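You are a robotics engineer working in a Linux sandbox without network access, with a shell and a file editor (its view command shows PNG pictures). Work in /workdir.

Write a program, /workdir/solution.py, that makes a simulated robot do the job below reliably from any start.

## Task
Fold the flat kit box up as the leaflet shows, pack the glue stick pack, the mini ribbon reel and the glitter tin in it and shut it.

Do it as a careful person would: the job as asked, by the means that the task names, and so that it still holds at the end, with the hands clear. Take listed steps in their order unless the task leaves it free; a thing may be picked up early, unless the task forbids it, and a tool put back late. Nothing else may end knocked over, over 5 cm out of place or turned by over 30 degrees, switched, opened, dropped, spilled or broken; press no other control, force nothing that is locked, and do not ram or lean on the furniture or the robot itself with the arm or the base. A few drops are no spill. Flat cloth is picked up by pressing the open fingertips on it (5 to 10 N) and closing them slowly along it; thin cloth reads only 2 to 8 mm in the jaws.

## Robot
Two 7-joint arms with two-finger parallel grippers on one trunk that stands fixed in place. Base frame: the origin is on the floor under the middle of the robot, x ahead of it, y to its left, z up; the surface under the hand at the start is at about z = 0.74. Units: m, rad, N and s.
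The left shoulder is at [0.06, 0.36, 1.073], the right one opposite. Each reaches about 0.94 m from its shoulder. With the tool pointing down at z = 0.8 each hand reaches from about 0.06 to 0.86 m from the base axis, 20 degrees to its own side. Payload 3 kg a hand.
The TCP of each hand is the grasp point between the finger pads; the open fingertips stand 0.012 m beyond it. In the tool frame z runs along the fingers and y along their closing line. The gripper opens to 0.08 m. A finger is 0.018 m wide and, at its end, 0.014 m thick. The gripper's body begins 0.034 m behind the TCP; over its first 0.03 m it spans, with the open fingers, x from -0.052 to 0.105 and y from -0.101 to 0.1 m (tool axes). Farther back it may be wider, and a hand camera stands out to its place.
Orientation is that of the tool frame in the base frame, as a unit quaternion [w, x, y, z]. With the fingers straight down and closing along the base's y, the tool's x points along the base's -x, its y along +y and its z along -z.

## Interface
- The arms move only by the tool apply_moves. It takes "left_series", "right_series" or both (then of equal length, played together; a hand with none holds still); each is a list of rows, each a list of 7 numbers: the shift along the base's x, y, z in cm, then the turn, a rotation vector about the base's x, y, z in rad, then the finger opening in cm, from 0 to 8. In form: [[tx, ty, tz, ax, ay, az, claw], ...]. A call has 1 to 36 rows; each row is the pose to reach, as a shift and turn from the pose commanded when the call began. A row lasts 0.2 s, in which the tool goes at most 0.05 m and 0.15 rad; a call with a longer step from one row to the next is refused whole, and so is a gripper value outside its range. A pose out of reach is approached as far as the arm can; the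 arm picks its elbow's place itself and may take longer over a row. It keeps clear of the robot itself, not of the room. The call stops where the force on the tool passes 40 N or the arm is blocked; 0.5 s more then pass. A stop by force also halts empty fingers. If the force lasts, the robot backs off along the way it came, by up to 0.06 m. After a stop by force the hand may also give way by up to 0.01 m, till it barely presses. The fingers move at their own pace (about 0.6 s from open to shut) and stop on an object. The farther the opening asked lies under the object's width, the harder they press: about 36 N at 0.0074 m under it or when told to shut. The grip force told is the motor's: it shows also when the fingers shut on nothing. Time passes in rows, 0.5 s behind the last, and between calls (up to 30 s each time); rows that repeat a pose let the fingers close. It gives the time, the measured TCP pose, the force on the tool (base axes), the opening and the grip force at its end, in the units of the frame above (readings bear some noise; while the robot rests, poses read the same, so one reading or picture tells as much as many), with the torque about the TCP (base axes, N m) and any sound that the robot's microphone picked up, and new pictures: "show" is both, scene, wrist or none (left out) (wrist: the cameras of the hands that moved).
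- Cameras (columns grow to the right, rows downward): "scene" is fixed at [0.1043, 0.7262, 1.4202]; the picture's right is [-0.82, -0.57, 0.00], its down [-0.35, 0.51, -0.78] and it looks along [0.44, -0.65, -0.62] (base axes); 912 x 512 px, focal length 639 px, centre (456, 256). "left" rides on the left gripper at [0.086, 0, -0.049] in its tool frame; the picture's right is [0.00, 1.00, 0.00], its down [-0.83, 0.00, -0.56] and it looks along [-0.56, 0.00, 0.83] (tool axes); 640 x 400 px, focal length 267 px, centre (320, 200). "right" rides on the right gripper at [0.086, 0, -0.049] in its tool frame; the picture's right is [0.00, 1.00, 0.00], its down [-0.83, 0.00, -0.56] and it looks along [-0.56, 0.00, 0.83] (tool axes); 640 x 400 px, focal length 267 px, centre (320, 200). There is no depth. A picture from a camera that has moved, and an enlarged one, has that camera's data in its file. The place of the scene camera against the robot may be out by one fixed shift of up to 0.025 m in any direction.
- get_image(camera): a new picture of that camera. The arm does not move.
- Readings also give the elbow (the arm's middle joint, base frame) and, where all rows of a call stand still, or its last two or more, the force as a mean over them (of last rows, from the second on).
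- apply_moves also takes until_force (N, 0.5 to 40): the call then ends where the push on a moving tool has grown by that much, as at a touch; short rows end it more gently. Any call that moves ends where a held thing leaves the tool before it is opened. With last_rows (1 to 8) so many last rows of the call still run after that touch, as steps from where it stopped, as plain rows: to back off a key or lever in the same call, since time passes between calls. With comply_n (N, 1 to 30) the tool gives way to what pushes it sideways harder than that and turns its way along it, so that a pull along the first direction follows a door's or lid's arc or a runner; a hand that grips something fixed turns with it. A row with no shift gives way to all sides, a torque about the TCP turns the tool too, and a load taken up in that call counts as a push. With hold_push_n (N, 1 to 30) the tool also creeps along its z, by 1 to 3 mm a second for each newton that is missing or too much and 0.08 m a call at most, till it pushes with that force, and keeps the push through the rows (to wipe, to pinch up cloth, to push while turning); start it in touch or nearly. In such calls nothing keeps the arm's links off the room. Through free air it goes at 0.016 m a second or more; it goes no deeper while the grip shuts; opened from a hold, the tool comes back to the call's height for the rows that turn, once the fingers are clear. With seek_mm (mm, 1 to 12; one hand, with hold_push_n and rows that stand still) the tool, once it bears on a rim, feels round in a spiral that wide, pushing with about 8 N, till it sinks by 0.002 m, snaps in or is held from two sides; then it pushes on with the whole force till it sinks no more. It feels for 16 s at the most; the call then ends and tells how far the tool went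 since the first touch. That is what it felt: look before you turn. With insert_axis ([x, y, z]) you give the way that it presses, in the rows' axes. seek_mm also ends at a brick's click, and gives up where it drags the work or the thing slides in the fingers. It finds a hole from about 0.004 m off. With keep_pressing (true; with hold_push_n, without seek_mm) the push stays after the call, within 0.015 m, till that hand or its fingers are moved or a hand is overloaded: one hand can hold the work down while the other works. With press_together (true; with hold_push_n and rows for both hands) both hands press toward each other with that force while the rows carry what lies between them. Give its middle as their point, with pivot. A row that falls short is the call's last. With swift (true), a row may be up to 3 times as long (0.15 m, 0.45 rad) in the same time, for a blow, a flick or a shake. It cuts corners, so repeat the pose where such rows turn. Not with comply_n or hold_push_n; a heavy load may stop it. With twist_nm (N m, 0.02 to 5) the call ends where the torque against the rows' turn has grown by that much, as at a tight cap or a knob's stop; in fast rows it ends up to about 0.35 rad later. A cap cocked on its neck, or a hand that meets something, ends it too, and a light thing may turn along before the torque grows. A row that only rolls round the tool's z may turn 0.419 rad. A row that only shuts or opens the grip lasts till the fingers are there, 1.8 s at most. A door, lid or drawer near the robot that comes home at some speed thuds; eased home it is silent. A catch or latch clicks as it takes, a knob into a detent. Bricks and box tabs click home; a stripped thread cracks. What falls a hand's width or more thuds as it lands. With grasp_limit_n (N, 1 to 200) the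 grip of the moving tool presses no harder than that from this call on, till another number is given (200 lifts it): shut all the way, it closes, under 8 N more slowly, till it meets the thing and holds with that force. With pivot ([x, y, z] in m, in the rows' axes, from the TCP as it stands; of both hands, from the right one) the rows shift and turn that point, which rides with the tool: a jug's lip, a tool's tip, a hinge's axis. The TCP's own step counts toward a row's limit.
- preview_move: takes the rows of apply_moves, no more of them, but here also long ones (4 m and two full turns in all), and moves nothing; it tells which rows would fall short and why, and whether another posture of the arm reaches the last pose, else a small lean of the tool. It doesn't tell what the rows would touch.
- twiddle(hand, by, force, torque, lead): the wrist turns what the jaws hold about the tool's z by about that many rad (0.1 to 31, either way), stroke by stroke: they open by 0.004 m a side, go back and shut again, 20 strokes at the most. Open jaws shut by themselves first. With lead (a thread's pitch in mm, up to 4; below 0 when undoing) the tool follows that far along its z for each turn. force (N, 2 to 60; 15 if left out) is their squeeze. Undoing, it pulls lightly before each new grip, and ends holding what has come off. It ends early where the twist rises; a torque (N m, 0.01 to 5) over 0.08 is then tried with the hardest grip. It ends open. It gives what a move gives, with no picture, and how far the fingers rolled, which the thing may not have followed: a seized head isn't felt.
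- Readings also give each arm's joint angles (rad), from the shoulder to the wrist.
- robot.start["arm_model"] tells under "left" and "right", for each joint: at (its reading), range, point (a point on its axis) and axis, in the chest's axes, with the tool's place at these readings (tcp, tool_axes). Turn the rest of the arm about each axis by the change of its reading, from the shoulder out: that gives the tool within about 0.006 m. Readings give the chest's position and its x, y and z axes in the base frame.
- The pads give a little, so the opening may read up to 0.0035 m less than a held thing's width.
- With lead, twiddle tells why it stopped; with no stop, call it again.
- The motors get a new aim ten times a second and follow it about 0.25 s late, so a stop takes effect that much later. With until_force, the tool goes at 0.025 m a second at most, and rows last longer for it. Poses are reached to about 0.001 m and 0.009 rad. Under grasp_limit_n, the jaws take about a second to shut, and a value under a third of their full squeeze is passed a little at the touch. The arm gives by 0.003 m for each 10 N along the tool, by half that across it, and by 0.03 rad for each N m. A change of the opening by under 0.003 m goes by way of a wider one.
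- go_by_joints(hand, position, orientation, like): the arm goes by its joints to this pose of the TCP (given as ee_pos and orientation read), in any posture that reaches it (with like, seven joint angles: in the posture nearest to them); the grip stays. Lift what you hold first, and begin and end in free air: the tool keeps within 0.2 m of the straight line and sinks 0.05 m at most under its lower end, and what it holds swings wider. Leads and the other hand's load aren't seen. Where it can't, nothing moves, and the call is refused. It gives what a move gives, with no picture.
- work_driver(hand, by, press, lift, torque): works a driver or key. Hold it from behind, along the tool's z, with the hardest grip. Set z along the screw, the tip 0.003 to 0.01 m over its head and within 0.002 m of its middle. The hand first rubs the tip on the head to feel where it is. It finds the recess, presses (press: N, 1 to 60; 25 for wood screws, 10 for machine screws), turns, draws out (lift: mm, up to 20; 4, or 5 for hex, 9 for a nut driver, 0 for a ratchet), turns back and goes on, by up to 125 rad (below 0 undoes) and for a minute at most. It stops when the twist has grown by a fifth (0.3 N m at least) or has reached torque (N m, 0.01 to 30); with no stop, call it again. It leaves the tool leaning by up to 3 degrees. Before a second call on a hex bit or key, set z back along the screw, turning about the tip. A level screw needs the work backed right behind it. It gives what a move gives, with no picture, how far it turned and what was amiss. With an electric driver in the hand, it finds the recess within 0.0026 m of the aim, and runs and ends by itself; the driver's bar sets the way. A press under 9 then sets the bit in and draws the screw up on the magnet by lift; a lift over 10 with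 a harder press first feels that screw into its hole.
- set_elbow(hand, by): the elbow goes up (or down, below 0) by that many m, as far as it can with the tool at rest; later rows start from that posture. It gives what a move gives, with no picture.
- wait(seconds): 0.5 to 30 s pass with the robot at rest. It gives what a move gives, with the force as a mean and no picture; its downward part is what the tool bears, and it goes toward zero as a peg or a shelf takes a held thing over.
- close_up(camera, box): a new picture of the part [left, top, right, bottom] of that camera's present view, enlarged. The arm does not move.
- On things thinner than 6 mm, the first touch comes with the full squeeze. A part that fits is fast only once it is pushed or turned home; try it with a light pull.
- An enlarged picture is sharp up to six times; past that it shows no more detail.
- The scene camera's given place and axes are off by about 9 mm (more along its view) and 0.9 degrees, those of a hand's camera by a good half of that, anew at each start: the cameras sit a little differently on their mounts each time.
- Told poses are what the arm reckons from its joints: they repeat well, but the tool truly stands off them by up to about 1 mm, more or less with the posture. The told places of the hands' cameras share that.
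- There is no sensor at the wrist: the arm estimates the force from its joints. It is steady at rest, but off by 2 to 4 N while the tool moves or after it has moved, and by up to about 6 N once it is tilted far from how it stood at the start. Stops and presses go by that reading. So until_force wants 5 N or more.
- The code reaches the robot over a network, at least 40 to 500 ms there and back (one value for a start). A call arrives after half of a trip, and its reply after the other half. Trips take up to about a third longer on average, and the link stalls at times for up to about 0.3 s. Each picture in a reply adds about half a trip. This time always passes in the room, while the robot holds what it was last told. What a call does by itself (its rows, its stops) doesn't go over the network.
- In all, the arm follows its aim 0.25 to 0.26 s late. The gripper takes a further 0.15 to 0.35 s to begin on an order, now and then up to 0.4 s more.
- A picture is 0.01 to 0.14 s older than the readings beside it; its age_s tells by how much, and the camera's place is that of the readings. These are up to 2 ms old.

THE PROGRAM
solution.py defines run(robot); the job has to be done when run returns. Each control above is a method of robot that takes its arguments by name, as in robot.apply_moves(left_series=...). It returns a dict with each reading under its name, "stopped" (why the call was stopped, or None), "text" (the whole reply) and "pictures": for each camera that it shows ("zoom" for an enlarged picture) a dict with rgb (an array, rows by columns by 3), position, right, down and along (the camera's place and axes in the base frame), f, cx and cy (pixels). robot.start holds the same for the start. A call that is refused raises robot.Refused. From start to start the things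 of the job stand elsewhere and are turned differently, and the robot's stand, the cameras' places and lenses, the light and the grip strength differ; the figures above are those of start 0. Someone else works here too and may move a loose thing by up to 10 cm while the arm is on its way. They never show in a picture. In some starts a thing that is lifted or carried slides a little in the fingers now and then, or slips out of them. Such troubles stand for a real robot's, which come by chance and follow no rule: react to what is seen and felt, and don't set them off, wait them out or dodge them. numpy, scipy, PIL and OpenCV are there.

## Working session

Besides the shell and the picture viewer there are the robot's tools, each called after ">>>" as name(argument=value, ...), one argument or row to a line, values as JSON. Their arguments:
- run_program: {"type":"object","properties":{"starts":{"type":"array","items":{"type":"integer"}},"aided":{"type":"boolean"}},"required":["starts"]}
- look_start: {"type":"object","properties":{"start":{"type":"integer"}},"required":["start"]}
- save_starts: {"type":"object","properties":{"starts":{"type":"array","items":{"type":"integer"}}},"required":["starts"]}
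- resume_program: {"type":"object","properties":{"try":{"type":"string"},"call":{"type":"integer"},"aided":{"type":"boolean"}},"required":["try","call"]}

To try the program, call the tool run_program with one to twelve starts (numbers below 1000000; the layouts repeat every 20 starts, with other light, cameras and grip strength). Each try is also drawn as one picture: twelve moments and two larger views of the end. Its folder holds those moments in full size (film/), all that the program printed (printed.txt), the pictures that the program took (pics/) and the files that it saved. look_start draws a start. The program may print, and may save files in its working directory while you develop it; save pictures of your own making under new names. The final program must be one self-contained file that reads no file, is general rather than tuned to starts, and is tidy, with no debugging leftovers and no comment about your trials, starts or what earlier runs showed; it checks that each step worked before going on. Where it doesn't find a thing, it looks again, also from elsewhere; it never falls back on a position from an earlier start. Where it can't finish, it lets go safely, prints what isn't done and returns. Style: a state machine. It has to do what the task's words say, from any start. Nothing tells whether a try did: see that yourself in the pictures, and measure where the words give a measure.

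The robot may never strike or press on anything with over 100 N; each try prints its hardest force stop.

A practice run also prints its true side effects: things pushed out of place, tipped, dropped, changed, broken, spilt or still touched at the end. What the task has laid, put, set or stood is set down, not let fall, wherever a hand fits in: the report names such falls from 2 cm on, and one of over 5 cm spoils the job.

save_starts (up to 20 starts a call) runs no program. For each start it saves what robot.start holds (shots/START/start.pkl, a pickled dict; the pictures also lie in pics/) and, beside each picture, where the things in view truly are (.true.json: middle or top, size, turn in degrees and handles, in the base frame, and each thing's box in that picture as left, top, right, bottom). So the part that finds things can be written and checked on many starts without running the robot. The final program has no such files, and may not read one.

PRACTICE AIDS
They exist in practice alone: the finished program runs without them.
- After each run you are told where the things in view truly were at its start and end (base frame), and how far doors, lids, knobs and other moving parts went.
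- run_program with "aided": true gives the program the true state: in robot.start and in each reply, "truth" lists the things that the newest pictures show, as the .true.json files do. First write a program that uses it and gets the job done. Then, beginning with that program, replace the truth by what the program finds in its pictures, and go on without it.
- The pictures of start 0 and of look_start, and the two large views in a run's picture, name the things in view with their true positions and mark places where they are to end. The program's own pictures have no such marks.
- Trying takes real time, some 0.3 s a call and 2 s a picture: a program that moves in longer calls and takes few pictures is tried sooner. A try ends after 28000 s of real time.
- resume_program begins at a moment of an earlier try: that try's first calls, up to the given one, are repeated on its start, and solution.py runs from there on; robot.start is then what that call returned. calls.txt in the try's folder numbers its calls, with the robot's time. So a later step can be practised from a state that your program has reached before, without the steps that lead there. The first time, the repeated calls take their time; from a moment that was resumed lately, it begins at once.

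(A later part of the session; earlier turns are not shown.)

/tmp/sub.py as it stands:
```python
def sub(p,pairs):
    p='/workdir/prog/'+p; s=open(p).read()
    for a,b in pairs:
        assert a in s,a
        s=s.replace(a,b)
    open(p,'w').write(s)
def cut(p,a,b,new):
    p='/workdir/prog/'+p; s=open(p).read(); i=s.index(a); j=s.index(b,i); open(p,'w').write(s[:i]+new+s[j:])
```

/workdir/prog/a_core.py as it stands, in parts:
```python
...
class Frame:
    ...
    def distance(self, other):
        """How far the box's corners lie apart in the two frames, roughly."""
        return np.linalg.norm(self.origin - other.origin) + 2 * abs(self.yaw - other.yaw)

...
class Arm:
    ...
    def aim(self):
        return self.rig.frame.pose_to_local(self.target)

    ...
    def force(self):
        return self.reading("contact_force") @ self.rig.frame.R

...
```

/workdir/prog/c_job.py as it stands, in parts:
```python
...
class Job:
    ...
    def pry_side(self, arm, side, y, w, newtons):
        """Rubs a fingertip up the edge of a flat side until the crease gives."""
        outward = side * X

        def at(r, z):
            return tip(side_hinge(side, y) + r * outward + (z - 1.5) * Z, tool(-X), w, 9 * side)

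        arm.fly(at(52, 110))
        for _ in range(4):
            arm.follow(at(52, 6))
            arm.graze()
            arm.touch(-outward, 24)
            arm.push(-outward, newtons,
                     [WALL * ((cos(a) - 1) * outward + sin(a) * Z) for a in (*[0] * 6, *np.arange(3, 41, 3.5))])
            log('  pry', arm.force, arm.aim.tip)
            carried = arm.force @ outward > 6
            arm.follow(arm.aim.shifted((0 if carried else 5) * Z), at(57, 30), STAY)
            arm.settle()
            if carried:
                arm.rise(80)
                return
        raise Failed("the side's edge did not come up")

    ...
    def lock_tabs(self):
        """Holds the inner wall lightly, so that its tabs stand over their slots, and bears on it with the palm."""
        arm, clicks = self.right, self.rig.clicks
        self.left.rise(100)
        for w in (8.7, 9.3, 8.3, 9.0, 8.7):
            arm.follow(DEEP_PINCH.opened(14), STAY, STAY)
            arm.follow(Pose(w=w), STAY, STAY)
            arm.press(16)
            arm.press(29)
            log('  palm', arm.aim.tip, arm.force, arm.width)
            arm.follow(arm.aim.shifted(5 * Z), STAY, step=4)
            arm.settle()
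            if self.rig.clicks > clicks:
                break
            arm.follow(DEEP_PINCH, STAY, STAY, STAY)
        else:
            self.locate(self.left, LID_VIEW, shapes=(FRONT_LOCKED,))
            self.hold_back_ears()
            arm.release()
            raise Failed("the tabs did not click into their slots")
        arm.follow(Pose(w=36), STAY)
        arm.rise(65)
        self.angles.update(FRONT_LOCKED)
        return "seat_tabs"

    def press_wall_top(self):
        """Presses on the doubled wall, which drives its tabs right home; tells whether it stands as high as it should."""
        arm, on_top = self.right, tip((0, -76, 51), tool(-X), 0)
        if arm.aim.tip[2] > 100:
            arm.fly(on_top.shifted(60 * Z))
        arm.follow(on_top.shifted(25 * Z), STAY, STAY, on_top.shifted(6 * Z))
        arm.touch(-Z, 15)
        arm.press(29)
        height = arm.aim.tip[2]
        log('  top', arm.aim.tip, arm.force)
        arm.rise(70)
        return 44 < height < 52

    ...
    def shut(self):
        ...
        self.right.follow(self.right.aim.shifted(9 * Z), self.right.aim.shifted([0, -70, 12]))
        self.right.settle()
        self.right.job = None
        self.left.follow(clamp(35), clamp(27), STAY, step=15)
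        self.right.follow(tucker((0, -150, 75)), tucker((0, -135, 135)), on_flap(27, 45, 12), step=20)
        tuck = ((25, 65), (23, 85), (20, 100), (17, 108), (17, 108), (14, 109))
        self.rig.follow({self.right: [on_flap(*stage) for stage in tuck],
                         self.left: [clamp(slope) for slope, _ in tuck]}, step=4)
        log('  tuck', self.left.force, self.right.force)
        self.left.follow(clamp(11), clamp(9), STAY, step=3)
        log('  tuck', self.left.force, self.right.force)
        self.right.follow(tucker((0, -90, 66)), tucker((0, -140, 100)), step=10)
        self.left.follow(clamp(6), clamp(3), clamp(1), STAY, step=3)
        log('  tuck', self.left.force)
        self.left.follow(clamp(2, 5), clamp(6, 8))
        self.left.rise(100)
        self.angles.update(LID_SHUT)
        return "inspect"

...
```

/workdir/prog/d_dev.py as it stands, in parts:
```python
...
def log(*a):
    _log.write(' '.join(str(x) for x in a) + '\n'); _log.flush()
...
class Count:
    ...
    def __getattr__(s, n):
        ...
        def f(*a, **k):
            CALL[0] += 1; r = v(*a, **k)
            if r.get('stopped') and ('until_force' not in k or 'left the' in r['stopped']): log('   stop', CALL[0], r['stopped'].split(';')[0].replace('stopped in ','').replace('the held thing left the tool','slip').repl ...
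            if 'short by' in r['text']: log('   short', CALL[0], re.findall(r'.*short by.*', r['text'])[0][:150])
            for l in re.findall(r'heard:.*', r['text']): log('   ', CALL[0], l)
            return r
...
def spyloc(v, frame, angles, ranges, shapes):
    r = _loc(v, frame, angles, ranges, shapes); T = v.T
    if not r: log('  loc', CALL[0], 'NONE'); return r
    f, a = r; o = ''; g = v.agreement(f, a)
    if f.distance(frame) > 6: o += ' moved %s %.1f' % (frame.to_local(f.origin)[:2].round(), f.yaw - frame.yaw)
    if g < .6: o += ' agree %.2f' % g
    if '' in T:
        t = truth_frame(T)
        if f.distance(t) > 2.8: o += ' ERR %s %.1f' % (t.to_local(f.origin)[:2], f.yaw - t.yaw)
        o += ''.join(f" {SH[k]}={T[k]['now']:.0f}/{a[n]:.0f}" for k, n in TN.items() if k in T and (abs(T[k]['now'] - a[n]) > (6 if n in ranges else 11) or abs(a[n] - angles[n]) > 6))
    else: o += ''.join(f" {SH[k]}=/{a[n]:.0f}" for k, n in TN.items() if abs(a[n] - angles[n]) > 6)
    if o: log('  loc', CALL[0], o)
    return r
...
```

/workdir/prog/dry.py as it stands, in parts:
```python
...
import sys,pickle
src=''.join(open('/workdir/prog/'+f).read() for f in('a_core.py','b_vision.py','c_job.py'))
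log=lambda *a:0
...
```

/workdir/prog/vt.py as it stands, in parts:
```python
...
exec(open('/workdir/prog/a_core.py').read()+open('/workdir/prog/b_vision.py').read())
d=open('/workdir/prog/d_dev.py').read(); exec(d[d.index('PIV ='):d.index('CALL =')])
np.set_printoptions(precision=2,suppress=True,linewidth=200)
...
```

View /tmp/a.png

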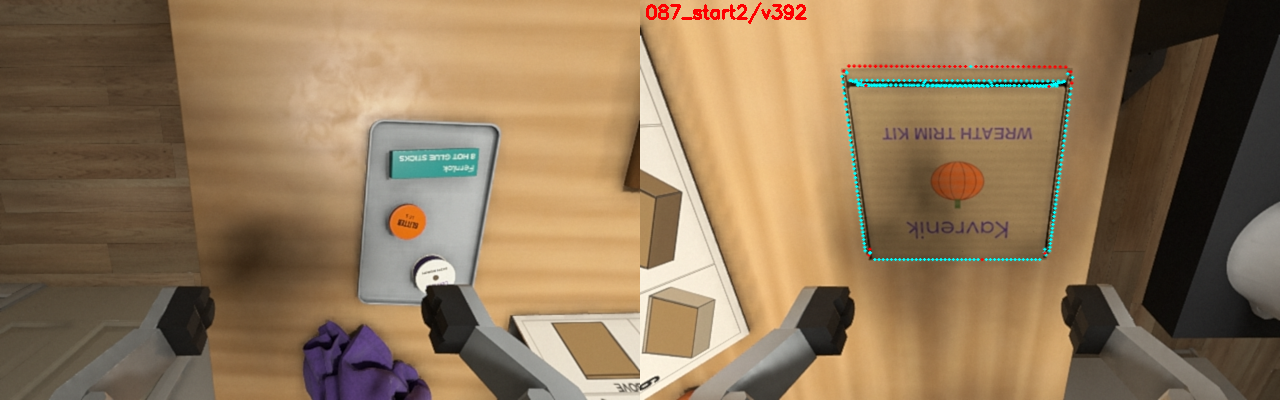

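```bash
cd /workdir; python3 - <<'E'
exec(open('/tmp/sub.py').read())
sub('c_job.py',[("            log('  pry', arm.force, arm.aim.tip)\n","            log('  pry')\n"),("log('  palm', arm.aim.tip, arm.force, arm.width)","log('  palm')"),("log('  top', arm.aim.tip, arm.force)","log('  top %.1f' % height)"),
("log('  tuck', self.left.force, self.right.force)","log('  tuck %.0f' % self.left.force[2])"),("log('  tuck', self.left.force)","log('  tuck %.0f' % self.left.force[2])")])
sub('d_dev.py',[("if f.distance(frame) > 6: o","if f.distance(frame) > 14: o"),("f.distance(t) > 2.8","f.distance(t) > 4"),("if g < .6:","if g < .52:"),
(" or abs(a[n] - angles[n]) > 6))\n",")) \n"),(".replace(' hand','')[:70])",".replace(' hand','').replace('the force on the tool passed its limit at','F').split('(the rea')[0][:70])"),
("[0][:150])","[0].split('(',1)[1][:100])")])
E
prog/mk -
```

```text
(no output)
```

>>> run_program(
  starts=[21,26,27,30,35,36,37,38,39,25],
  aided=true,
)

```text
start 21: the program ran to its end; ended at 789 s after 405 calls; force stops 1, the hardest at 40 N; side effects: none; picture: runs/090_start21/film.png
truly, at the start (base frame, m): flat kit box middle [0.462, 0.199, 0.741], turned -1.0 degrees; glue stick pack middle [0.618, -0.156, 0.752], turned 163.0 degrees; flat kit box inside top [0.462, 0.2, 0.743], turned -1.0 degrees; mini ribbon reel middle [0.581, -0.303, 0.753], turned 174.0 degrees; glitter tin middle [0.567, -0.217, 0.753], turned 149.0 degrees; box leaflet middle [0.797, 0.219, 0.873], turned -96.0 degrees; flat kit box right side middle [0.572, 0.198, 0.741], turned to 0.0 degrees (shut 90.0, open 0.0); order tray middle [0.59, -0.226, 0.746], turned 159.0 degrees; flat kit box right front ear middle [0.57, 0.091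, 0.741], turned to -0.0 degrees (shut 90.0, open 0.0); flat kit box right back ear middle [0.572, 0.301, 0.741], turned to 0.0 degrees (shut 90.0, open 0.0); flat kit box front wall middle [0.461, 0.094, 0.741], turned to -0.0 degrees (shut 90.0, open 0.0); flat kit box wall top middle [0.461, 0.068, 0.741], turned to -0.0 degrees (shut 90.0, open 0.0); flat kit box inner wall middle [0.461, 0.043, 0.741], turned to -0.0 degrees (shut 90.0, open 0.0); flat kit box back wall middle [0.463, 0.303, 0.741], turned to -0.0 degrees (shut 90.0, open 0.0); purple t-shirt middle [0.832, -0.255, 0.776], its own corners (two of the hem, then the upper outer ends) [[0.833, -0.175, 0.742], [0.843, -0.247, 0.742], [0.74, -0.302, 0.741], [0.915, -0.2, 0.741]], the middle of its top edge [0.819, -0.337, 0.745], 19% lying open; flat kit box right lid wing middle [0.564, 0.404, 0.741], turned to 0.0 degrees (shut 90.0, open 0.0)
truly, at the end (base frame, m): flat kit box wall top middle [0.445, 0.18, 0.787], turned to 89.1 degrees (shut 90.0, open 0.0); flat kit box front wall middle [0.445, 0.177, 0.764], turned to 89.4 degrees (shut 90.0, open 0.0); flat kit box lid flap middle [0.445, 0.188, 0.768], turned to 85.1 degrees (shut 90.0, open 0.0); flat kit box inner wall middle [0.445, 0.183, 0.764], turned to 91.5 degrees (shut 90.0, open 0.0); flat kit box lid middle [0.446, 0.266, 0.786], turned to 92.9 degrees (shut 90.0, open 0.0); flat kit box left lid wing middle [0.364, 0.263, 0.769], turned to 89.0 degrees (shut 90.0, open 0.0); flat kit box right side middle [0.533, 0.258, 0.764], turned to 89.2 degrees (shut 90.0, open 0.0); flat kit box left side middle [0.359, 0.259, 0.764], turned to 89.2 degrees (shut 90.0, open 0.0); flat kit box back wall middle [0.446, 0.341, 0.764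], turned to 87.2 degrees (shut 90.0, open 0.0); box leaflet middle [0.797, 0.219, 0.873], turned -96.0 degrees; order tray middle [0.59, -0.226, 0.746], turned 159.0 degrees
truly, parts that move: flat kit box right side turns from 90 (shut) to 0 (open) degrees: 0 at the start, 0 to 142.6 on the way, 89.2 at the end; flat kit box right front ear turns from 90 (shut) to 0 (open) degrees: -0 at the start, -16.3 to 167.4 on the way, 89.6 at the end; flat kit box right back ear turns from 90 (shut) to 0 (open) degrees: 0 at the start, -16.2 to 166 on the way, 89.4 at the end; flat kit box front wall turns from 90 (shut) to 0 (open) degrees: -0 at the start, -0.1 to 90.7 on the way, 89.4 at the end; flat kit box wall top turns from 90 (shut) to 0 (open) degrees: -0 at the start, -0 to 89.1 on the way, 89.1 at the end; flat kit box inner wall turns from 90 (shut) to 0 (open) degrees: -0 at the start, -0 to 116 on the way, 91.5 at the end; flat kit box back wall turns from 90 (shut) to 0 (open) degrees: -0 at the start, -1.6 to 90.6 on the way, 87.2 at the end; flat kit box right lid wing turns from 90 (shut) to 0 (open) degrees: 0 at the start, 0 to 171.5 on the way, 88 at the end

start 26: the program ran to its end; ended at 392 s after 203 calls; force stops 0; side effects: none; picture: runs/090_start26/film.png
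truly, at the start (base frame, m): flat kit box middle [0.409, 0.144, 0.741], turned -22.0 degrees; glue stick pack middle [0.528, -0.144, 0.752], turned -172.0 degrees; flat kit box inside top [0.409, 0.146, 0.743], turned -22.0 degrees; mini ribbon reel middle [0.558, -0.292, 0.753], turned -161.0 degrees; glitter tin middle [0.508, -0.22, 0.753], turned 174.0 degrees; purple t-shirt middle [0.782, -0.255, 0.776], its own corners (two of the hem, then the upper outer ends) [[0.783, -0.175, 0.742], [0.793, -0.247, 0.742], [0.69, -0.302, 0.741], [0.865, -0.2, 0.741]], the middle of its top edge [0.769, -0.337, 0.745], 19% lying open; order tray middle [0.533, -0.219, 0.746], turned -176.0 degrees; flat kit box right back ear middle [0.549, 0.199, 0.741], turned to 0.0 degrees (shut 90.0, open 0.0); flat kit box right side middle [0.51, 0.103, 0.741], turned to 0.0 degrees (shut 90.0, open 0.0); flat kit box back wall middle [0.448, 0.241, 0.741], turned to -0.0 degrees (shut 90.0, open 0.0); flat kit box right lid wing middle [0.578, 0.298, 0.741], turned to 0.0 degrees (shut 90.0, open 0.0); box leaflet middle [0.797, 0.138, 0.873], turned -84.0 degrees; flat kit box right front ear middle [0.469, 0.004, 0.741], turned to -0.0 degrees (shut 90.0, open 0.0); flat kit box lid middle [0.485, 0.333, 0.741], turned to 0.0 degrees (shut 90.0, open 0.0); flat kit box front wall middle [0.369, 0.048, 0.741], turned to -0.0 degrees (shut 90.0, open 0.0); flat kit box wall top middle [0.36, 0.024, 0.741], turned to -0.0 degrees (shut 90.0, open 0.0)
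truly, at the end (base frame, m): flat kit box middle [0.432, 0.294, 0.741], turned 4.0 degrees; glue stick pack middle [0.528, -0.144, 0.752], turned -172.0 degrees; flat kit box inside top [0.432, 0.296, 0.743], turned 4.0 degrees; mini ribbon reel middle [0.558, -0.292, 0.753], turned -161.0 degrees; glitter tin middle [0.508, -0.22, 0.753], turned 174.0 degrees; flat kit box left front ear middle [0.372, 0.21, 0.771], turned to 85.1 degrees (shut 90.0, open 0.0); flat kit box wall top middle [0.44, 0.165, 0.742], turned to -0.0 degrees (shut 90.0, open 0.0); flat kit box front wall middle [0.438, 0.19, 0.742], turned to 0.0 degrees (shut 90.0, open 0.0); flat kit box inner wall middle [0.442, 0.139, 0.742], turned to -0.0 degrees (shut 90.0, open 0.0); flat kit box left side middle [0.34, 0.289, 0.763], turned to 75.0 degrees (shut 90.0, open 0.0); flat kit box right front ear middle [0.501, 0.221, 0.771], turned to 91.8 degrees (shut 90.0, open 0.0); flat kit box left back ear middle [0.359, 0.37, 0.77], turned to 86.2 degrees (shut 90.0, open 0.0); flat kit box right side middle [0.524, 0.3, 0.763], turned to 74.8 degrees (shut 90.0, open 0.0); flat kit box right back ear middle [0.495, 0.376, 0.77], turned to 92.3 degrees (shut 90.0, open 0.0); flat kit box back wall middle [0.425, 0.398, 0.742], turned to 0.1 degrees (shut 90.0, open 0.0); flat kit box lid flap middle [0.413, 0.592, 0.742], turned to 0.0 degrees (shut 90.0, open 0.0)
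truly, parts that move: flat kit box right back ear turns from 90 (shut) to 0 (open) degrees: 0 at the start, -16.8 to 164 on the way, 92.3 at the end; flat kit box right side turns from 90 (shut) to 0 (open) degrees: 0 at the start, 0 to 142.8 on the way, 74.8 at the end; flat kit box back wall turns from 90 (shut) to 0 (open) degrees: -0 at the start, -0 to 0.2 on the way, 0.1 at the end; flat kit box right lid wing turns from 90 (shut) to 0 (open) degrees: 0 at the start, 0 to 0 on the way, 0 at the end; flat kit box right front ear turns from 90 (shut) to 0 (open) degrees: -0 at the start, -16.9 to 167.4 on the way, 91.8 at the end; flat kit box lid turns from 90 (shut) to 0 (open) degrees: 0 at the start, -0.2 to 0 on the way, -0.1 at the end; flat kit box front wall turns from 90 (shut) to 0 (open) degrees: -0 at the start, -0 to 0.1 on the way, 0 at the end; flat kit box wall top turns from 90 (shut) to 0 (open) degrees: -0 at the start, -0 to -0 on the way, -0 at the end
letting go: a move was cut short (out of reach)

start 27: the program ran to its end; ended at 777 s after 383 calls; force stops 0; side effects: none; picture: runs/090_start27/film.png
truly, at the start (base frame, m): flat kit box middle [0.587, 0.119, 0.741], turned 1.0 degrees; glue stick pack middle [0.469, -0.152, 0.752], turned -166.0 degrees; flat kit box inside top [0.587, 0.12, 0.743], turned 1.0 degrees; mini ribbon reel middle [0.516, -0.296, 0.753], turned -155.0 degrees; glitter tin middle [0.458, -0.23, 0.753], turned -180.0 degrees; order tray middle [0.482, -0.226, 0.746], turned -170.0 degrees; box leaflet middle [0.867, 0.165, 0.873], turned -76.0 degrees; flat kit box right side middle [0.696, 0.121, 0.741], turned to 0.0 degrees (shut 90.0, open 0.0); flat kit box right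 back ear middle [0.694, 0.224, 0.741], turned to 0.0 degrees (shut 90.0, open 0.0); flat kit box back wall middle [0.585, 0.223, 0.741], turned to -0.0 degrees (shut 90.0, open 0.0); flat kit box right front ear middle [0.698, 0.014, 0.741], turned to -0.0 degrees (shut 90.0, open 0.0); flat kit box front wall middle [0.589, 0.014, 0.741], turned to -0.0 degrees (shut 90.0, open 0.0); flat kit box wall top middle [0.59, -0.011, 0.741], turned to -0.0 degrees (shut 90.0, open 0.0); flat kit box right lid wing middle [0.682, 0.327, 0.741], turned to 0.0 degrees (shut 90.0, open 0.0); flat kit box inner wall middle [0.59, -0.037, 0.741], turned to -0.0 degrees (shut 90.0, open 0.0); flat kit box left side middle [0.478, 0.117, 0.741], turned to 0.0 degrees (shut 90.0, open 0.0)
truly, at the end (base frame, m): flat kit box middle [0.451, 0.252, 0.741], turned 0.0 degrees; flat kit box wall top middle [0.451, 0.174, 0.787], turned to 89.1 degrees (shut 90.0, open 0.0); flat kit box front wall middle [0.451, 0.17, 0.764], turned to 89.4 degrees (shut 90.0, open 0.0); flat kit box lid flap middle [0.451, 0.181, 0.768], turned to 85.2 degrees (shut 90.0, open 0.0); flat kit box inner wall middle [0.451, 0.177, 0.764], turned to 91.4 degrees (shut 90.0, open 0.0); flat kit box lid middle [0.451, 0.259, 0.786], turned to 92.9 degrees (shut 90.0, open 0.0); flat kit box left lid wing middle [0.368, 0.256, 0.769], turned to 87.8 degrees (shut 90.0, open 0.0); flat kit box left side middle [0.364, 0.252, 0.764], turned to 89.2 degrees (shut 90.0, open 0.0); flat kit box right side middle [0.538, 0.252, 0.764], turned to 89.2 degrees (shut 90.0, open 0.0); flat kit box back wall middle [0.451, 0.335, 0.764], turned to 87.2 degrees (shut 90.0, open 0.0); flat kit box left back ear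 middle [0.39, 0.331, 0.764], turned to 89.3 degrees (shut 90.0, open 0.0); order tray middle [0.482, -0.226, 0.746], turned -170.0 degrees; box leaflet middle [0.867, 0.165, 0.873], turned -76.0 degrees
truly, parts that move: flat kit box right side turns from 90 (shut) to 0 (open) degrees: 0 at the start, 0 to 143.2 on the way, 89.2 at the end; flat kit box right back ear turns from 90 (shut) to 0 (open) degrees: 0 at the start, -17.7 to 167.2 on the way, 89.3 at the end; flat kit box back wall turns from 90 (shut) to 0 (open) degrees: -0 at the start, -1.6 to 90.5 on the way, 87.2 at the end; flat kit box right front ear turns from 90 (shut) to 0 (open) degrees: -0 at the start, -17.7 to 165.7 on the way, 89.6 at the end; flat kit box front wall turns from 90 (shut) to 0 (open) degrees: -0 at the start, -0.2 to 90.7 on the way, 89.4 at the end; flat kit box wall top turns from 90 (shut) to 0 (open) degrees: -0 at the start, -0 to 96 on the way, 89.1 at the end; flat kit box right lid wing turns from 90 (shut) to 0 (open) degrees: 0 at the start, 0 to 169 on the way, 87.5 at the end; flat kit box inner wall turns from 90 (shut) to 0 (open) degrees: -0 at the start, -0 to 111.6 on the way, 91.4 at the end

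start 30: the program ran to its end; ended at 395 s after 203 calls; force stops 1, the hardest at 40 N; side effects: none; picture: runs/090_start30/film.png
truly, at the start (base frame, m): flat kit box middle [0.451, 0.236, 0.741], turned 16.0 degrees; glue stick pack middle [0.589, -0.079, 0.752], turned 83.0 degrees; flat kit box inside top [0.451, 0.238, 0.743], turned 16.0 degrees; mini ribbon reel middle [0.438, -0.071, 0.753], turned 94.0 degrees; glitter tin middle [0.52, -0.041, 0.753], turned 69.0 degrees; box leaflet middle [0.786, 0.277, 0.873], turned -89.0 degrees; flat kit box right back ear middle [0.527, 0.366, 0.741], turned to 0.0 degrees (shut 90.0, open 0.0); order tray middle [0.515, -0.065, 0.746], turned 79.0 degrees; flat kit box right side middle [0.556, 0.267, 0.741], turned to 0.0 degrees (shut 90.0, open 0.0); purple t-shirt middle [0.782, -0.155, 0.776], its own corners (two of the hem, then the upper outer ends) [[0.782, -0.075, 0.742], [0.793, -0.148, 0.742], [0.69, -0.202, 0.741], [0.865, -0.1, 0.741]], the middle of its top edge [0.769, -0.237, 0.745], 19% lying open; flat kit box right lid wing middle [0.489, 0.462, 0.741], turned to 0.0 degrees (shut 90.0, open 0.0); flat kit box back wall middle [0.422, 0.336, 0.741], turned to -0.0 degrees (shut 90.0, open 0.0); flat kit box right front ear middle [0.586, 0.164, 0.741], turned to -0.0 degrees (shut 90.0, open 0.0); flat kit box lid middle [0.394, 0.431, 0.741], turned to 0.0 degrees (shut 90.0, open 0.0); flat kit box front wall middle [0.48, 0.136, 0.741], turned to -0.0 degrees (shut 90.0, open 0.0); flat kit box wall top middle [0.487, 0.111, 0.741], turned to -0.0 degrees (shut 90.0, open 0.0)
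truly, at the end (base frame, m): flat kit box middle [0.428, 0.293, 0.741], turned 4.0 degrees; glue stick pack middle [0.589, -0.079, 0.752], turned 83.0 degrees; flat kit box inside top [0.428, 0.295, 0.743], turned 4.0 degrees; mini ribbon reel middle [0.438, -0.071, 0.753], turned 94.0 degrees; glitter tin middle [0.52, -0.041, 0.753], turned 69.0 degrees; flat kit box inner wall middle [0.438, 0.138, 0.742], turned to -0.0 degrees (shut 90.0, open 0.0); flat kit box wall top middle [0.436, 0.164, 0.742], turned to -0.0 degrees (shut 90.0, open 0.0); flat kit box left front ear middle [0.338, 0.181, 0.762], turned to -8.7 degrees (shut 90.0, open 0.0); flat kit box front wall middle [0.434, 0.189, 0.742], turned to 0.1 degrees (shut 90.0, open 0.0); flat kit box right front ear middle [0.497, 0.22, 0.771], turned to 91.2 degrees (shut 90.0, open 0.0); order tray middle [0.515, -0.065, 0.746], turned 79.0 degrees; flat kit box lid flap middle [0.41, 0.591, 0.742], turned to 0.0 degrees (shut 90.0, open 0.0); flat kit box left side middle [0.336, 0.288, 0.763], turned to 75.5 degrees (shut 90.0, open 0.0); flat kit box right side middle [0.52, 0.299, 0.763], turned to 75.3 degrees (shut 90.0, open 0.0); flat kit box lid middle [0.415, 0.496, 0.742], turned to -0.1 degrees (shut 90.0, open 0.0); flat kit box left lid wing middle [0.316, 0.493, 0.742], turned to 0.0 degrees (shut 90.0, open 0.0)
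truly, parts that move: flat kit box right back ear turns from 90 (shut) to 0 (open) degrees: 0 at the start, -17.7 to 165.6 on the way, 91.5 at the end; flat kit box right side turns from 90 (shut) to 0 (open) degrees: 0 at the start, 0 to 143.2 on the way, 75.3 at the end; flat kit box right lid wing turns from 90 (shut) to 0 (open) degrees: 0 at the start, 0 to 0 on the way, 0 at the end; flat kit box back wall turns from 90 (shut) to 0 (open) degrees: -0 at the start, -0 to 0.2 on the way, 0.1 at the end; flat kit box right front ear turns from 90 (shut) to 0 (open) degrees: -0 at the start, -17.7 to 165.2 on the way, 91.2 at the end; flat kit box lid turns from 90 (shut) to 0 (open) degrees: 0 at the start, -0.1 to 0 on the way, -0.1 at the end; flat kit box front wall turns from 90 (shut) to 0 (open) degrees: -0 at the start, -0 to 0.4 on the way, 0.1 at the end; flat kit box wall top turns from 90 (shut) to 0 (open) degrees: -0 at the start, -0 to -0 on the way, -0 at the end
letting go: a move was cut short (out of reach)

start 35: the program ran to its end; ended at 700 s after 364 calls; force stops 0; side effects: none; picture: runs/090_start35/film.png
truly, at the start (base frame, m): flat kit box middle [0.462, 0.21, 0.741], turned -3.0 degrees; glue stick pack middle [0.524, -0.074, 0.752], turned 123.0 degrees; flat kit box inside top [0.462, 0.212, 0.743], turned -3.0 degrees; mini ribbon reel middle [0.403, -0.165, 0.753], turned 134.0 degrees; glitter tin middle [0.446, -0.089, 0.753], turned 109.0 degrees; box leaflet middle [0.77, 0.236, 0.873], turned -81.0 degrees; order tray middle [0.459, -0.111, 0.746], turned 119.0 degrees; flat kit box right back ear middle [0.576, 0.308, 0.741], turned to 0.0 degrees (shut 90.0, open 0.0); flat kit box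 right side middle [0.571, 0.204, 0.741], turned to 0.0 degrees (shut 90.0, open 0.0); flat kit box right lid wing middle [0.572, 0.411, 0.741], turned to 0.0 degrees (shut 90.0, open 0.0); flat kit box back wall middle [0.467, 0.314, 0.741], turned to -0.0 degrees (shut 90.0, open 0.0); flat kit box lid middle [0.472, 0.413, 0.741], turned to 0.0 degrees (shut 90.0, open 0.0); flat kit box right front ear middle [0.565, 0.098, 0.741], turned to -0.0 degrees (shut 90.0, open 0.0); flat kit box inner wall middle [0.454, 0.055, 0.741], turned to -0.0 degrees (shut 90.0, open 0.0); flat kit box front wall middle [0.457, 0.106, 0.741], turned to -0.0 degrees (shut 90.0, open 0.0); flat kit box left back ear middle [0.358, 0.319, 0.741], turned to 0.0 degrees (shut 90.0, open 0.0)
truly, at the end (base frame, m): flat kit box middle [0.443, 0.256, 0.741], turned 0.0 degrees; flat kit box wall top middle [0.443, 0.177, 0.787], turned to 87.2 degrees (shut 90.0, open 0.0); flat kit box front wall middle [0.443, 0.174, 0.764], turned to 89.4 degrees (shut 90.0, open 0.0); flat kit box lid flap middle [0.443, 0.185, 0.768], turned to 85.2 degrees (shut 90.0, open 0.0); flat kit box inner wall middle [0.443, 0.18, 0.765], turned to 93.3 degrees (shut 90.0, open 0.0); flat kit box lid middle [0.443, 0.263, 0.786], turned to 92.8 degrees (shut 90.0, open 0.0); flat kit box right lid wing middle [0.525, 0.26, 0.769], turned to 89.3 degrees (shut 90.0, open 0.0); flat kit box left lid wing middle [0.36, 0.259, 0.769], turned to 87.5 degrees (shut 90.0, open 0.0); flat kit box right side middle [0.53, 0.256, 0.764], turned to 89.1 degrees (shut 90.0, open 0.0); flat kit box left side middle [0.356, 0.255, 0.764], turned to 89.1 degrees (shut 90.0, open 0.0); order tray middle [0.459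, -0.111, 0.746], turned 119.0 degrees; flat kit box back wall middle [0.442, 0.338, 0.764], turned to 87.2 degrees (shut 90.0, open 0.0); flat kit box left back ear middle [0.381, 0.334, 0.764], turned to 89.4 degrees (shut 90.0, open 0.0); box leaflet middle [0.77, 0.236, 0.873], turned -81.0 degrees
truly, parts that move: flat kit box right back ear turns from 90 (shut) to 0 (open) degrees: 0 at the start, -16.8 to 167.5 on the way, 89.4 at the end; flat kit box right side turns from 90 (shut) to 0 (open) degrees: 0 at the start, 0 to 142.8 on the way, 89.1 at the end; flat kit box right lid wing turns from 90 (shut) to 0 (open) degrees: 0 at the start, 0 to 172 on the way, 89.3 at the end; flat kit box back wall turns from 90 (shut) to 0 (open) degrees: -0 at the start, -1.6 to 90.6 on the way, 87.2 at the end; flat kit box lid turns from 90 (shut) to 0 (open) degrees: 0 at the start, -1.2 to 92.9 on the way, 92.8 at the end; flat kit box right front ear turns from 90 (shut) to 0 (open) degrees: -0 at the start, -16.8 to 165.6 on the way, 89.6 at the end; flat kit box inner wall turns from 90 (shut) to 0 (open) degrees: -0 at the start, -0 to 116.4 on the way, 93.3 at the end; flat kit box front wall turns from 90 (shut) to 0 (open) degrees: -0 at the start, -0.1 to 92.6 on the way, 89.4 at the end

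start 36: the program ran to its end; ended at 375 s after 221 calls; force stops 1, the hardest at 40 N; side effects: kit box left side is still touched; picture: runs/090_start36/film.png
truly, at the start (base frame, m): flat kit box middle [0.566, 0.186, 0.741], turned -19.0 degrees; glue stick pack middle [0.634, -0.172, 0.752], turned 111.0 degrees; flat kit box inside top [0.566, 0.188, 0.743], turned -19.0 degrees; mini ribbon reel middle [0.496, -0.235, 0.753], turned 122.0 degrees; glitter tin middle [0.555, -0.17, 0.753], turned 97.0 degrees; flat kit box right back ear middle [0.702, 0.249, 0.741], turned to 0.0 degrees (shut 90.0, open 0.0); flat kit box back wall middle [0.6, 0.285, 0.741], turned to -0.0 degrees (shut 90.0, open 0.0); order tray middle [0.562, -0.194, 0.746], turned 107.0 degrees; flat kit box right side middle [0.669, 0.151, 0.741], turned to 0.0 degrees (shut 90.0, open 0.0); flat kit box right lid wing middle [0.727, 0.349, 0.741], turned to 0.0 degrees (shut 90.0, open 0.0); flat kit box lid middle [0.632, 0.378, 0.741], turned to 0.0 degrees (shut 90.0, open 0.0); flat kit box left back ear middle [0.496, 0.32, 0.741], turned to 0.0 degrees (shut 90.0, open 0.0); flat kit box left side middle [0.462, 0.222, 0.741], turned to 0.0 degrees (shut 90.0, open 0.0); flat kit box front wall middle [0.532, 0.088, 0.741], turned to -0.0 degrees (shut 90.0, open 0.0); flat kit box right front ear middle [0.634, 0.05, 0.741], turned to -0.0 degrees (shut 90.0, open 0.0); box leaflet middle [0.909, 0.156, 0.873], turned -102.0 degrees
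truly, at the end (base frame, m): flat kit box middle [0.428, 0.289, 0.742], turned 0.0 degrees; glue stick pack middle [0.634, -0.172, 0.752], turned 111.0 degrees; flat kit box inside top [0.428, 0.29, 0.744], turned 0.0 degrees; glitter tin middle [0.555, -0.17, 0.753], turned 97.0 degrees; flat kit box left side middle [0.341, 0.288, 0.763], turned to 90.8 degrees (shut 90.0, open 0.0); flat kit box left front ear middle [0.339, 0.182, 0.763], turned to -5.4 degrees (shut 90.0, open 0.0); flat kit box front wall middle [0.428, 0.184, 0.743], turned to 0.3 degrees (shut 90.0, open 0.0); flat kit box left back ear middle [0.339, 0.392, 0.763], turned to -5.4 degrees (shut 90.0, open 0.0); flat kit box wall top middle [0.428, 0.158, 0.743], turned to -0.1 degrees (shut 90.0, open 0.0); flat kit box back wall middle [0.428, 0.393, 0.742], turned to 0.0 degrees (shut 90.0, open 0.0); flat kit box inner wall middle [0.428, 0.133, 0.743], turned to -0.0 degrees (shut 90.0, open 0.0); flat kit box right side middle [0.537, 0.289, 0.745], turned to -0.1 degrees (shut 90.0, open 0.0); flat kit box right front ear middle [0.537, 0.182, 0.745], turned to 0.0 degrees (shut 90.0, open 0.0); flat kit box left lid wing middle [0.328, 0.495, 0.74], turned to 0.0 degrees (shut 90.0, open 0.0); flat kit box right back ear middle [0.536, 0.392, 0.745], turned to 0.1 degrees (shut 90.0, open 0.0); flat kit box lid middle [0.427, 0.492, 0.742], turned to -0.0 degrees (shut 90.0, open 0.0)
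truly, parts that move: flat kit box right back ear turns from 90 (shut) to 0 (open) degrees: 0 at the start, 0 to 0.1 on the way, 0.1 at the end; flat kit box back wall turns from 90 (shut) to 0 (open) degrees: -0 at the start, -0.1 to 0.1 on the way, 0 at the end; flat kit box right side turns from 90 (shut) to 0 (open) degrees: 0 at the start, -7.2 to 9.9 on the way, -0.1 at the end; flat kit box right lid wing turns from 90 (shut) to 0 (open) degrees: 0 at the start, 0 to 0.1 on the way, 0.1 at the end; flat kit box lid turns from 90 (shut) to 0 (open) degrees: 0 at the start, -0.1 to 0.1 on the way, -0 at the end; flat kit box left back ear turns from 90 (shut) to 0 (open) degrees: 0 at the start, -17.6 to 0.1 on the way, -5.4 at the end; flat kit box left side turns from 90 (shut) to 0 (open) degrees: 0 at the start, 0 to 143.2 on the way, 90.8 at the end; flat kit box front wall turns from 90 (shut) to 0 (open) degrees: -0 at the start, -0 to 0.6 on the way, 0.3 at the end

start 37: the program ran to its end; ended at 765 s after 402 calls; force stops 0; side effects: none; picture: runs/090_start37/film.png
truly, at the start (base frame, m): flat kit box middle [0.489, 0.244, 0.741], turned 15.0 degrees; glue stick pack middle [0.585, -0.14, 0.752], turned 93.0 degrees; flat kit box inside top [0.489, 0.246, 0.743], turned 15.0 degrees; mini ribbon reel middle [0.435, -0.158, 0.753], turned 104.0 degrees; glitter tin middle [0.51, -0.114, 0.753], turned 79.0 degrees; order tray middle [0.51, -0.139, 0.746], turned 89.0 degrees; flat kit box right side middle [0.595, 0.273, 0.741], turned to 0.0 degrees (shut 90.0, open 0.0); flat kit box right back ear middle [0.567, 0.373, 0.741], turned to 0.0 degrees (shut 90.0, open 0.0); box leaflet middle [0.814, 0.191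, 0.873], turned -99.0 degrees; flat kit box right front ear middle [0.623, 0.169, 0.741], turned to -0.0 degrees (shut 90.0, open 0.0); flat kit box back wall middle [0.462, 0.345, 0.741], turned to -0.0 degrees (shut 90.0, open 0.0); flat kit box front wall middle [0.517, 0.143, 0.741], turned to -0.0 degrees (shut 90.0, open 0.0); flat kit box wall top middle [0.523, 0.118, 0.741], turned to -0.0 degrees (shut 90.0, open 0.0); flat kit box right lid wing middle [0.531, 0.469, 0.741], turned to 0.0 degrees (shut 90.0, open 0.0); flat kit box inner wall middle [0.53, 0.094, 0.741], turned to -0.0 degrees (shut 90.0, open 0.0); flat kit box left side middle [0.384, 0.215, 0.741], turned to 0.0 degrees (shut 90.0, open 0.0)
truly, at the end (base frame, m): flat kit box wall top middle [0.449, 0.172, 0.787], turned to 88.7 degrees (shut 90.0, open 0.0); flat kit box front wall middle [0.449, 0.169, 0.764], turned to 89.4 degrees (shut 90.0, open 0.0); flat kit box lid flap middle [0.449, 0.18, 0.768], turned to 85.2 degrees (shut 90.0, open 0.0); flat kit box inner wall middle [0.449, 0.175, 0.765], turned to 91.8 degrees (shut 90.0, open 0.0); flat kit box lid middle [0.449, 0.258, 0.786], turned to 92.9 degrees (shut 90.0, open 0.0); flat kit box right lid wing middle [0.531, 0.255, 0.769], turned to 89.3 degrees (shut 90.0, open 0.0); flat kit box left lid wing middle [0.366, 0.255, 0.769], turned to 87.5 degrees (shut 90.0, open 0.0); flat kit box left side middle [0.362, 0.25, 0.764], turned to 89.2 degrees (shut 90.0, open 0.0); flat kit box right side middle [0.536, 0.251, 0.764], turned to 89.2 degrees (shut 90.0, open 0.0); flat kit box back wall middle [0.449, 0.333, 0.764], turned to 87.2 degrees (shut 90.0, open 0.0); order tray middle [0.51, -0.139, 0.746],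 turned 89.0 degrees; box leaflet middle [0.814, 0.191, 0.873], turned -99.0 degrees
truly, parts that move: flat kit box right side turns from 90 (shut) to 0 (open) degrees: 0 at the start, 0 to 142.6 on the way, 89.2 at the end; flat kit box right back ear turns from 90 (shut) to 0 (open) degrees: 0 at the start, -16.5 to 168.6 on the way, 89.3 at the end; flat kit box right front ear turns from 90 (shut) to 0 (open) degrees: -0 at the start, -16.6 to 165 on the way, 89.6 at the end; flat kit box back wall turns from 90 (shut) to 0 (open) degrees: -0 at the start, -1.7 to 90.6 on the way, 87.2 at the end; flat kit box front wall turns from 90 (shut) to 0 (open) degrees: -0 at the start, -0.1 to 90.7 on the way, 89.4 at the end; flat kit box wall top turns from 90 (shut) to 0 (open) degrees: -0 at the start, -0 to 89.1 on the way, 88.7 at the end; flat kit box right lid wing turns from 90 (shut) to 0 (open) degrees: 0 at the start, 0 to 172 on the way, 89.3 at the end; flat kit box inner wall turns from 90 (shut) to 0 (open) degrees: -0 at the start, -0 to 110.8 on the way, 91.8 at the end
letting go: a move was cut short (out of reach)
letting go: a move was cut short (out of reach)

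start 38: the program ran to its end; ended at 805 s after 398 calls; force stops 1, the hardest at 40 N; side effects: none; picture: runs/090_start38/film.png
truly, at the start (base frame, m): flat kit box middle [0.531, 0.182, 0.741], turned 21.0 degrees; glue stick pack middle [0.385, -0.116, 0.752], turned -98.0 degrees; flat kit box inside top [0.53, 0.184, 0.743], turned 21.0 degrees; mini ribbon reel middle [0.535, -0.129, 0.753], turned -87.0 degrees; glitter tin middle [0.453, -0.157, 0.753], turned -112.0 degrees; purple t-shirt middle [0.832, -0.205, 0.776], its own corners (two of the hem, then the upper outer ends) [[0.833, -0.125, 0.742], [0.843, -0.197, 0.742], [0.74, -0.252, 0.741], [0.915, -0.15, 0.741]], the middle of its top edge [0.819, -0.287, 0.745], 19% lying open; flat kit box right back ear middle [0.596, 0.318, 0.741], turned to 0.0 degrees (shut 90.0, open 0.0); flat kit box right lid wing middle [0.551, 0.41, 0.741], turned to 0.0 degrees (shut 90.0, open 0.0); flat kit box back wall middle [0.494, 0.28, 0.741], turned to -0.0 degrees (shut 90.0, open 0.0); flat kit box lid middle [0.459, 0.372, 0.741], turned to 0.0 degrees (shut 90.0, open 0.0); flat kit box right side middle [0.633, 0.221, 0.741], turned to 0.0 degrees (shut 90.0, open 0.0); flat kit box lid flap middle [0.426, 0.461, 0.741], turned to 0.0 degrees (shut 90.0, open 0.0); order tray middle [0.458, -0.133, 0.746], turned -102.0 degrees; flat kit box left back ear middle [0.392, 0.241, 0.741], turned to 0.0 degrees (shut 90.0, open 0.0); flat kit box left lid wing middle [0.365, 0.34, 0.741], turned to 0.0 degrees (shut 90.0, open 0.0); flat kit box inner wall middle [0.586, 0.037, 0.741], turned to -0.0 degrees (shut 90.0, open 0.0)
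truly, at the end (base frame, m): flat kit box wall top middle [0.448, 0.177, 0.787], turned to 89.0 degrees (shut 90.0, open 0.0); flat kit box front wall middle [0.448, 0.174, 0.764], turned to 89.4 degrees (shut 90.0, open 0.0); flat kit box lid flap middle [0.448, 0.185, 0.768], turned to 85.1 degrees (shut 90.0, open 0.0); flat kit box inner wall middle [0.448, 0.18, 0.764], turned to 91.5 degrees (shut 90.0, open 0.0); flat kit box lid middle [0.447, 0.263, 0.786], turned to 92.9 degrees (shut 90.0, open 0.0); flat kit box right lid wing middle [0.529, 0.261, 0.769], turned to 89.4 degrees (shut 90.0, open 0.0); flat kit box left lid wing middle [0.364, 0.258, 0.769], turned to 87.8 degrees (shut 90.0, open 0.0); flat kit box right side middle [0.533, 0.257, 0.764], turned to 89.2 degrees (shut 90.0, open 0.0); flat kit box left side middle [0.36, 0.254, 0.764], turned to 89.2 degrees (shut 90.0, open 0.0); flat kit box back wall middle [0.445, 0.338, 0.764], turned to 87.2 degrees (shut 90.0, open 0.0); order tray middle [0.458, -0.133, 0.746], turned -102.0 degrees; box leaflet middle [0.861, 0.197, 0.873], turned -100.0 degrees
truly, parts that move: flat kit box right back ear turns from 90 (shut) to 0 (open) degrees: 0 at the start, -13.9 to 162.6 on the way, 89.3 at the end; flat kit box right lid wing turns from 90 (shut) to 0 (open) degrees: 0 at the start, 0 to 172 on the way, 89.4 at the end; flat kit box back wall turns from 90 (shut) to 0 (open) degrees: -0 at the start, -1.6 to 90.6 on the way, 87.2 at the end; flat kit box lid turns from 90 (shut) to 0 (open) degrees: 0 at the start, -1.3 to 92.9 on the way, 92.9 at the end; flat kit box right side turns from 90 (shut) to 0 (open) degrees: 0 at the start, 0 to 141.7 on the way, 89.2 at the end; flat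 kit box lid flap turns from 90 (shut) to 0 (open) degrees: 0 at the start, 0 to 101.7 on the way, 85.1 at the end; flat kit box left back ear turns from 90 (shut) to 0 (open) degrees: 0 at the start, -23.7 to 165.9 on the way, 89.3 at the end; flat kit box left lid wing turns from 90 (shut) to 0 (open) degrees: 0 at the start, 0 to 170.5 on the way, 87.8 at the end

start 39: the program ran to its end; ended at 807 s after 375 calls; force stops 0; side effects: none; picture: runs/090_start39/film.png
truly, at the start (base frame, m): flat kit box middle [0.423, 0.217, 0.741], turned -9.0 degrees; glue stick pack middle [0.457, -0.189, 0.752], turned 43.0 degrees; flat kit box inside top [0.423, 0.218, 0.743], turned -9.0 degrees; mini ribbon reel middle [0.346, -0.085, 0.753], turned 54.0 degrees; glitter tin middle [0.428, -0.115, 0.753], turned 29.0 degrees; purple t-shirt middle [0.782, -0.155, 0.776], its own corners (two of the hem, then the upper outer ends) [[0.782, -0.075, 0.742], [0.793, -0.147, 0.742], [0.69, -0.202, 0.741], [0.865, -0.1, 0.741]], the middle of its top edge [0.769, -0.237, 0.745], 19% lying open; flat kit box back wall middle [0.439, 0.32, 0.741], turned to -0.0 degrees (shut 90.0, open 0.0); flat kit box right back ear middle [0.547, 0.302, 0.741], turned to 0.0 degrees (shut 90.0, open 0.0); flat kit box lid middle [0.455, 0.417, 0.741], turned to 0.0 degrees (shut 90.0, open 0.0); flat kit box right lid wing middle [0.553, 0.405, 0.741], turned to 0.0 degrees (shut 90.0, open 0.0); flat kit box left back ear middle [0.332, 0.336, 0.741], turned to 0.0 degrees (shut 90.0, open 0.0); flat kit box right side middle [0.531, 0.2, 0.741], turned to 0.0 degrees (shut 90.0, open 0.0); flat kit box left lid wing middle [0.357, 0.436, 0.741], turned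 to 0.0 degrees (shut 90.0, open 0.0); flat kit box left side middle [0.315, 0.233, 0.741], turned to 0.0 degrees (shut 90.0, open 0.0); box leaflet middle [0.734, 0.271, 0.873], turned -91.0 degrees; order tray middle [0.409, -0.131, 0.746], turned 39.0 degrees
truly, at the end (base frame, m): flat kit box wall top middle [0.443, 0.179, 0.787], turned to 88.9 degrees (shut 90.0, open 0.0); flat kit box front wall middle [0.443, 0.176, 0.764], turned to 89.4 degrees (shut 90.0, open 0.0); flat kit box lid flap middle [0.443, 0.187, 0.768], turned to 85.2 degrees (shut 90.0, open 0.0); flat kit box inner wall middle [0.443, 0.183, 0.764], turned to 91.6 degrees (shut 90.0, open 0.0); flat kit box lid middle [0.442, 0.265, 0.786], turned to 92.9 degrees (shut 90.0, open 0.0); flat kit box left lid wing middle [0.36, 0.262, 0.769], turned to 89.1 degrees (shut 90.0, open 0.0); flat kit box right side middle [0.529, 0.258, 0.764], turned to 89.2 degrees (shut 90.0, open 0.0); flat kit box left side middle [0.356, 0.257, 0.764], turned to 89.2 degrees (shut 90.0, open 0.0); flat kit box back wall middle [0.442, 0.34, 0.764], turned to 87.2 degrees (shut 90.0, open 0.0); order tray middle [0.409, -0.131, 0.746], turned 39.0 degrees; box leaflet middle [0.734, 0.271, 0.873], turned -91.0 degrees; orange t-shirt middle [0.778, 0.675, 0.776], its own corners (two of the hem, then the upper outer ends) [[0.777, 0.596, 0.742], [0.767, 0.668, 0.742], [0.87, 0.723, 0.741], [0.695, 0.62, 0.741]], the middle of its top edge [0.791, 0.758, 0.745], 20% lying open; purple t-shirt middle [0.782, -0.155, 0.776], its own corners (two of the hem, then the upper outer ends) [[0.782, -0.075, 0.742], [0.793, -0.147, 0.742], [0.69, -0.202, 0.741], [0.865, -0.1, 0.741]], the middle of its top edge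 [0.769, -0.237, 0.745], 19% lying open
truly, parts that move: flat kit box back wall turns from 90 (shut) to 0 (open) degrees: -0 at the start, -1.7 to 90.6 on the way, 87.2 at the end; flat kit box right back ear turns from 90 (shut) to 0 (open) degrees: 0 at the start, -16.9 to 168.2 on the way, 89.3 at the end; flat kit box lid turns from 90 (shut) to 0 (open) degrees: 0 at the start, -7.3 to 92.9 on the way, 92.9 at the end; flat kit box right lid wing turns from 90 (shut) to 0 (open) degrees: 0 at the start, 0 to 168.4 on the way, 87.5 at the end; flat kit box left back ear turns from 90 (shut) to 0 (open) degrees: 0 at the start, -20.1 to 166.2 on the way, 89.3 at the end; flat kit box right side turns from 90 (shut) to 0 (open) degrees: 0 at the start, 0 to 142.8 on the way, 89.2 at the end; flat kit box left lid wing turns from 90 (shut) to 0 (open) degrees: 0 at the start, 0 to 171.7 on the way, 89.1 at the end; flat kit box left side turns from 90 (shut) to 0 (open) degrees: 0 at the start, 0 to 144.2 on the way, 89.2 at the end

start 25: the program ran to its end; ended at 856 s after 443 calls; force stops 0; side effects: none; picture: runs/090_start25/film.png
truly, at the start (base frame, m): flat kit box middle [0.431, 0.222, 0.741], turned 6.0 degrees; glue stick pack middle [0.388, -0.273, 0.752], turned -26.0 degrees; flat kit box inside top [0.431, 0.224, 0.743], turned 6.0 degrees; mini ribbon reel middle [0.445, -0.133, 0.753], turned -15.0 degrees; glitter tin middle [0.447, -0.22, 0.753], turned -40.0 degrees; flat kit box right side middle [0.539, 0.234, 0.741], turned to 0.0 degrees (shut 90.0, open 0.0); flat kit box right back ear middle [0.529, 0.337, 0.741], turned to 0.0 degrees (shut 90.0, open 0.0); box leaflet middle [0.738, 0.194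, 0.873], turned -100.0 degrees; flat kit box back wall middle [0.42, 0.326, 0.741], turned to -0.0 degrees (shut 90.0, open 0.0); flat kit box right front ear middle [0.55, 0.127, 0.741], turned to -0.0 degrees (shut 90.0, open 0.0); flat kit box front wall middle [0.441, 0.119, 0.741], turned to -0.0 degrees (shut 90.0, open 0.0); order tray middle [0.425, -0.208, 0.746], turned -30.0 degrees; flat kit box wall top middle [0.444, 0.093, 0.741], turned to -0.0 degrees (shut 90.0, open 0.0); flat kit box right lid wing middle [0.509, 0.438, 0.741], turned to 0.0 degrees (shut 90.0, open 0.0); flat kit box lid middle [0.41, 0.425, 0.741], turned to 0.0 degrees (shut 90.0, open 0.0); flat kit box left side middle [0.322, 0.211, 0.741], turned to 0.0 degrees (shut 90.0, open 0.0)
truly, at the end (base frame, m): flat kit box middle [0.443, 0.255, 0.741], turned 3.0 degrees; flat kit box wall top middle [0.448, 0.177, 0.787], turned to 89.1 degrees (shut 90.0, open 0.0); flat kit box front wall middle [0.448, 0.174, 0.764], turned to 89.4 degrees (shut 90.0, open 0.0); flat kit box lid flap middle [0.447, 0.185, 0.768], turned to 85.1 degrees (shut 90.0, open 0.0); flat kit box inner wall middle [0.447, 0.18, 0.764], turned to 91.4 degrees (shut 90.0, open 0.0); flat kit box lid middle [0.443, 0.262, 0.786], turned to 92.9 degrees (shut 90.0, open 0.0); flat kit box right lid wing middle [0.525, 0.264, 0.769], turned to 89.2 degrees (shut 90.0, open 0.0); flat kit box left lid wing middle [0.36, 0.255, 0.769], turned to 87.5 degrees (shut 90.0, open 0.0); flat kit box right side middle [0.53, 0.26, 0.764], turned to 89.2 degrees (shut 90.0, open 0.0); flat kit box left side middle [0.357, 0.251, 0.764], turned to 89.2 degrees (shut 90.0, open 0.0); flat kit box back wall middle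 [0.439, 0.338, 0.764], turned to 87.2 degrees (shut 90.0, open 0.0); box leaflet middle [0.738, 0.194, 0.873], turned -100.0 degrees; order tray middle [0.425, -0.208, 0.746], turned -30.0 degrees; orange t-shirt middle [0.778, 0.575, 0.776], its own corners (two of the hem, then the upper outer ends) [[0.777, 0.496, 0.742], [0.767, 0.568, 0.742], [0.87, 0.623, 0.741], [0.695, 0.52, 0.741]], the middle of its top edge [0.791, 0.658, 0.745], 20% lying open
truly, parts that move: flat kit box right side turns from 90 (shut) to 0 (open) degrees: 0 at the start, 0 to 142.9 on the way, 89.2 at the end; flat kit box right back ear turns from 90 (shut) to 0 (open) degrees: 0 at the start, -17 to 162.3 on the way, 89.3 at the end; flat kit box back wall turns from 90 (shut) to 0 (open) degrees: -0 at the start, -1.6 to 90.6 on the way, 87.2 at the end; flat kit box right front ear turns from 90 (shut) to 0 (open) degrees: -0 at the start, -17 to 165.6 on the way, 89.6 at the end; flat kit box front wall turns from 90 (shut) to 0 (open) degrees: -0 at the start, -0.2 to 91.5 on the way, 89.4 at the end; flat kit box wall top turns from 90 (shut) to 0 (open) degrees: -0 at the start, -0 to 89.1 on the way, 89.1 at the end; flat kit box right lid wing turns from 90 (shut) to 0 (open) degrees: 0 at the start, 0 to 172 on the way, 89.2 at the end; flat kit box lid turns from 90 (shut) to 0 (open) degrees: 0 at the start, -2.9 to 92.9 on the way, 92.9 at the end
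letting go: a move was cut short (out of reach)
letting go: a move was cut short (out of reach)
```

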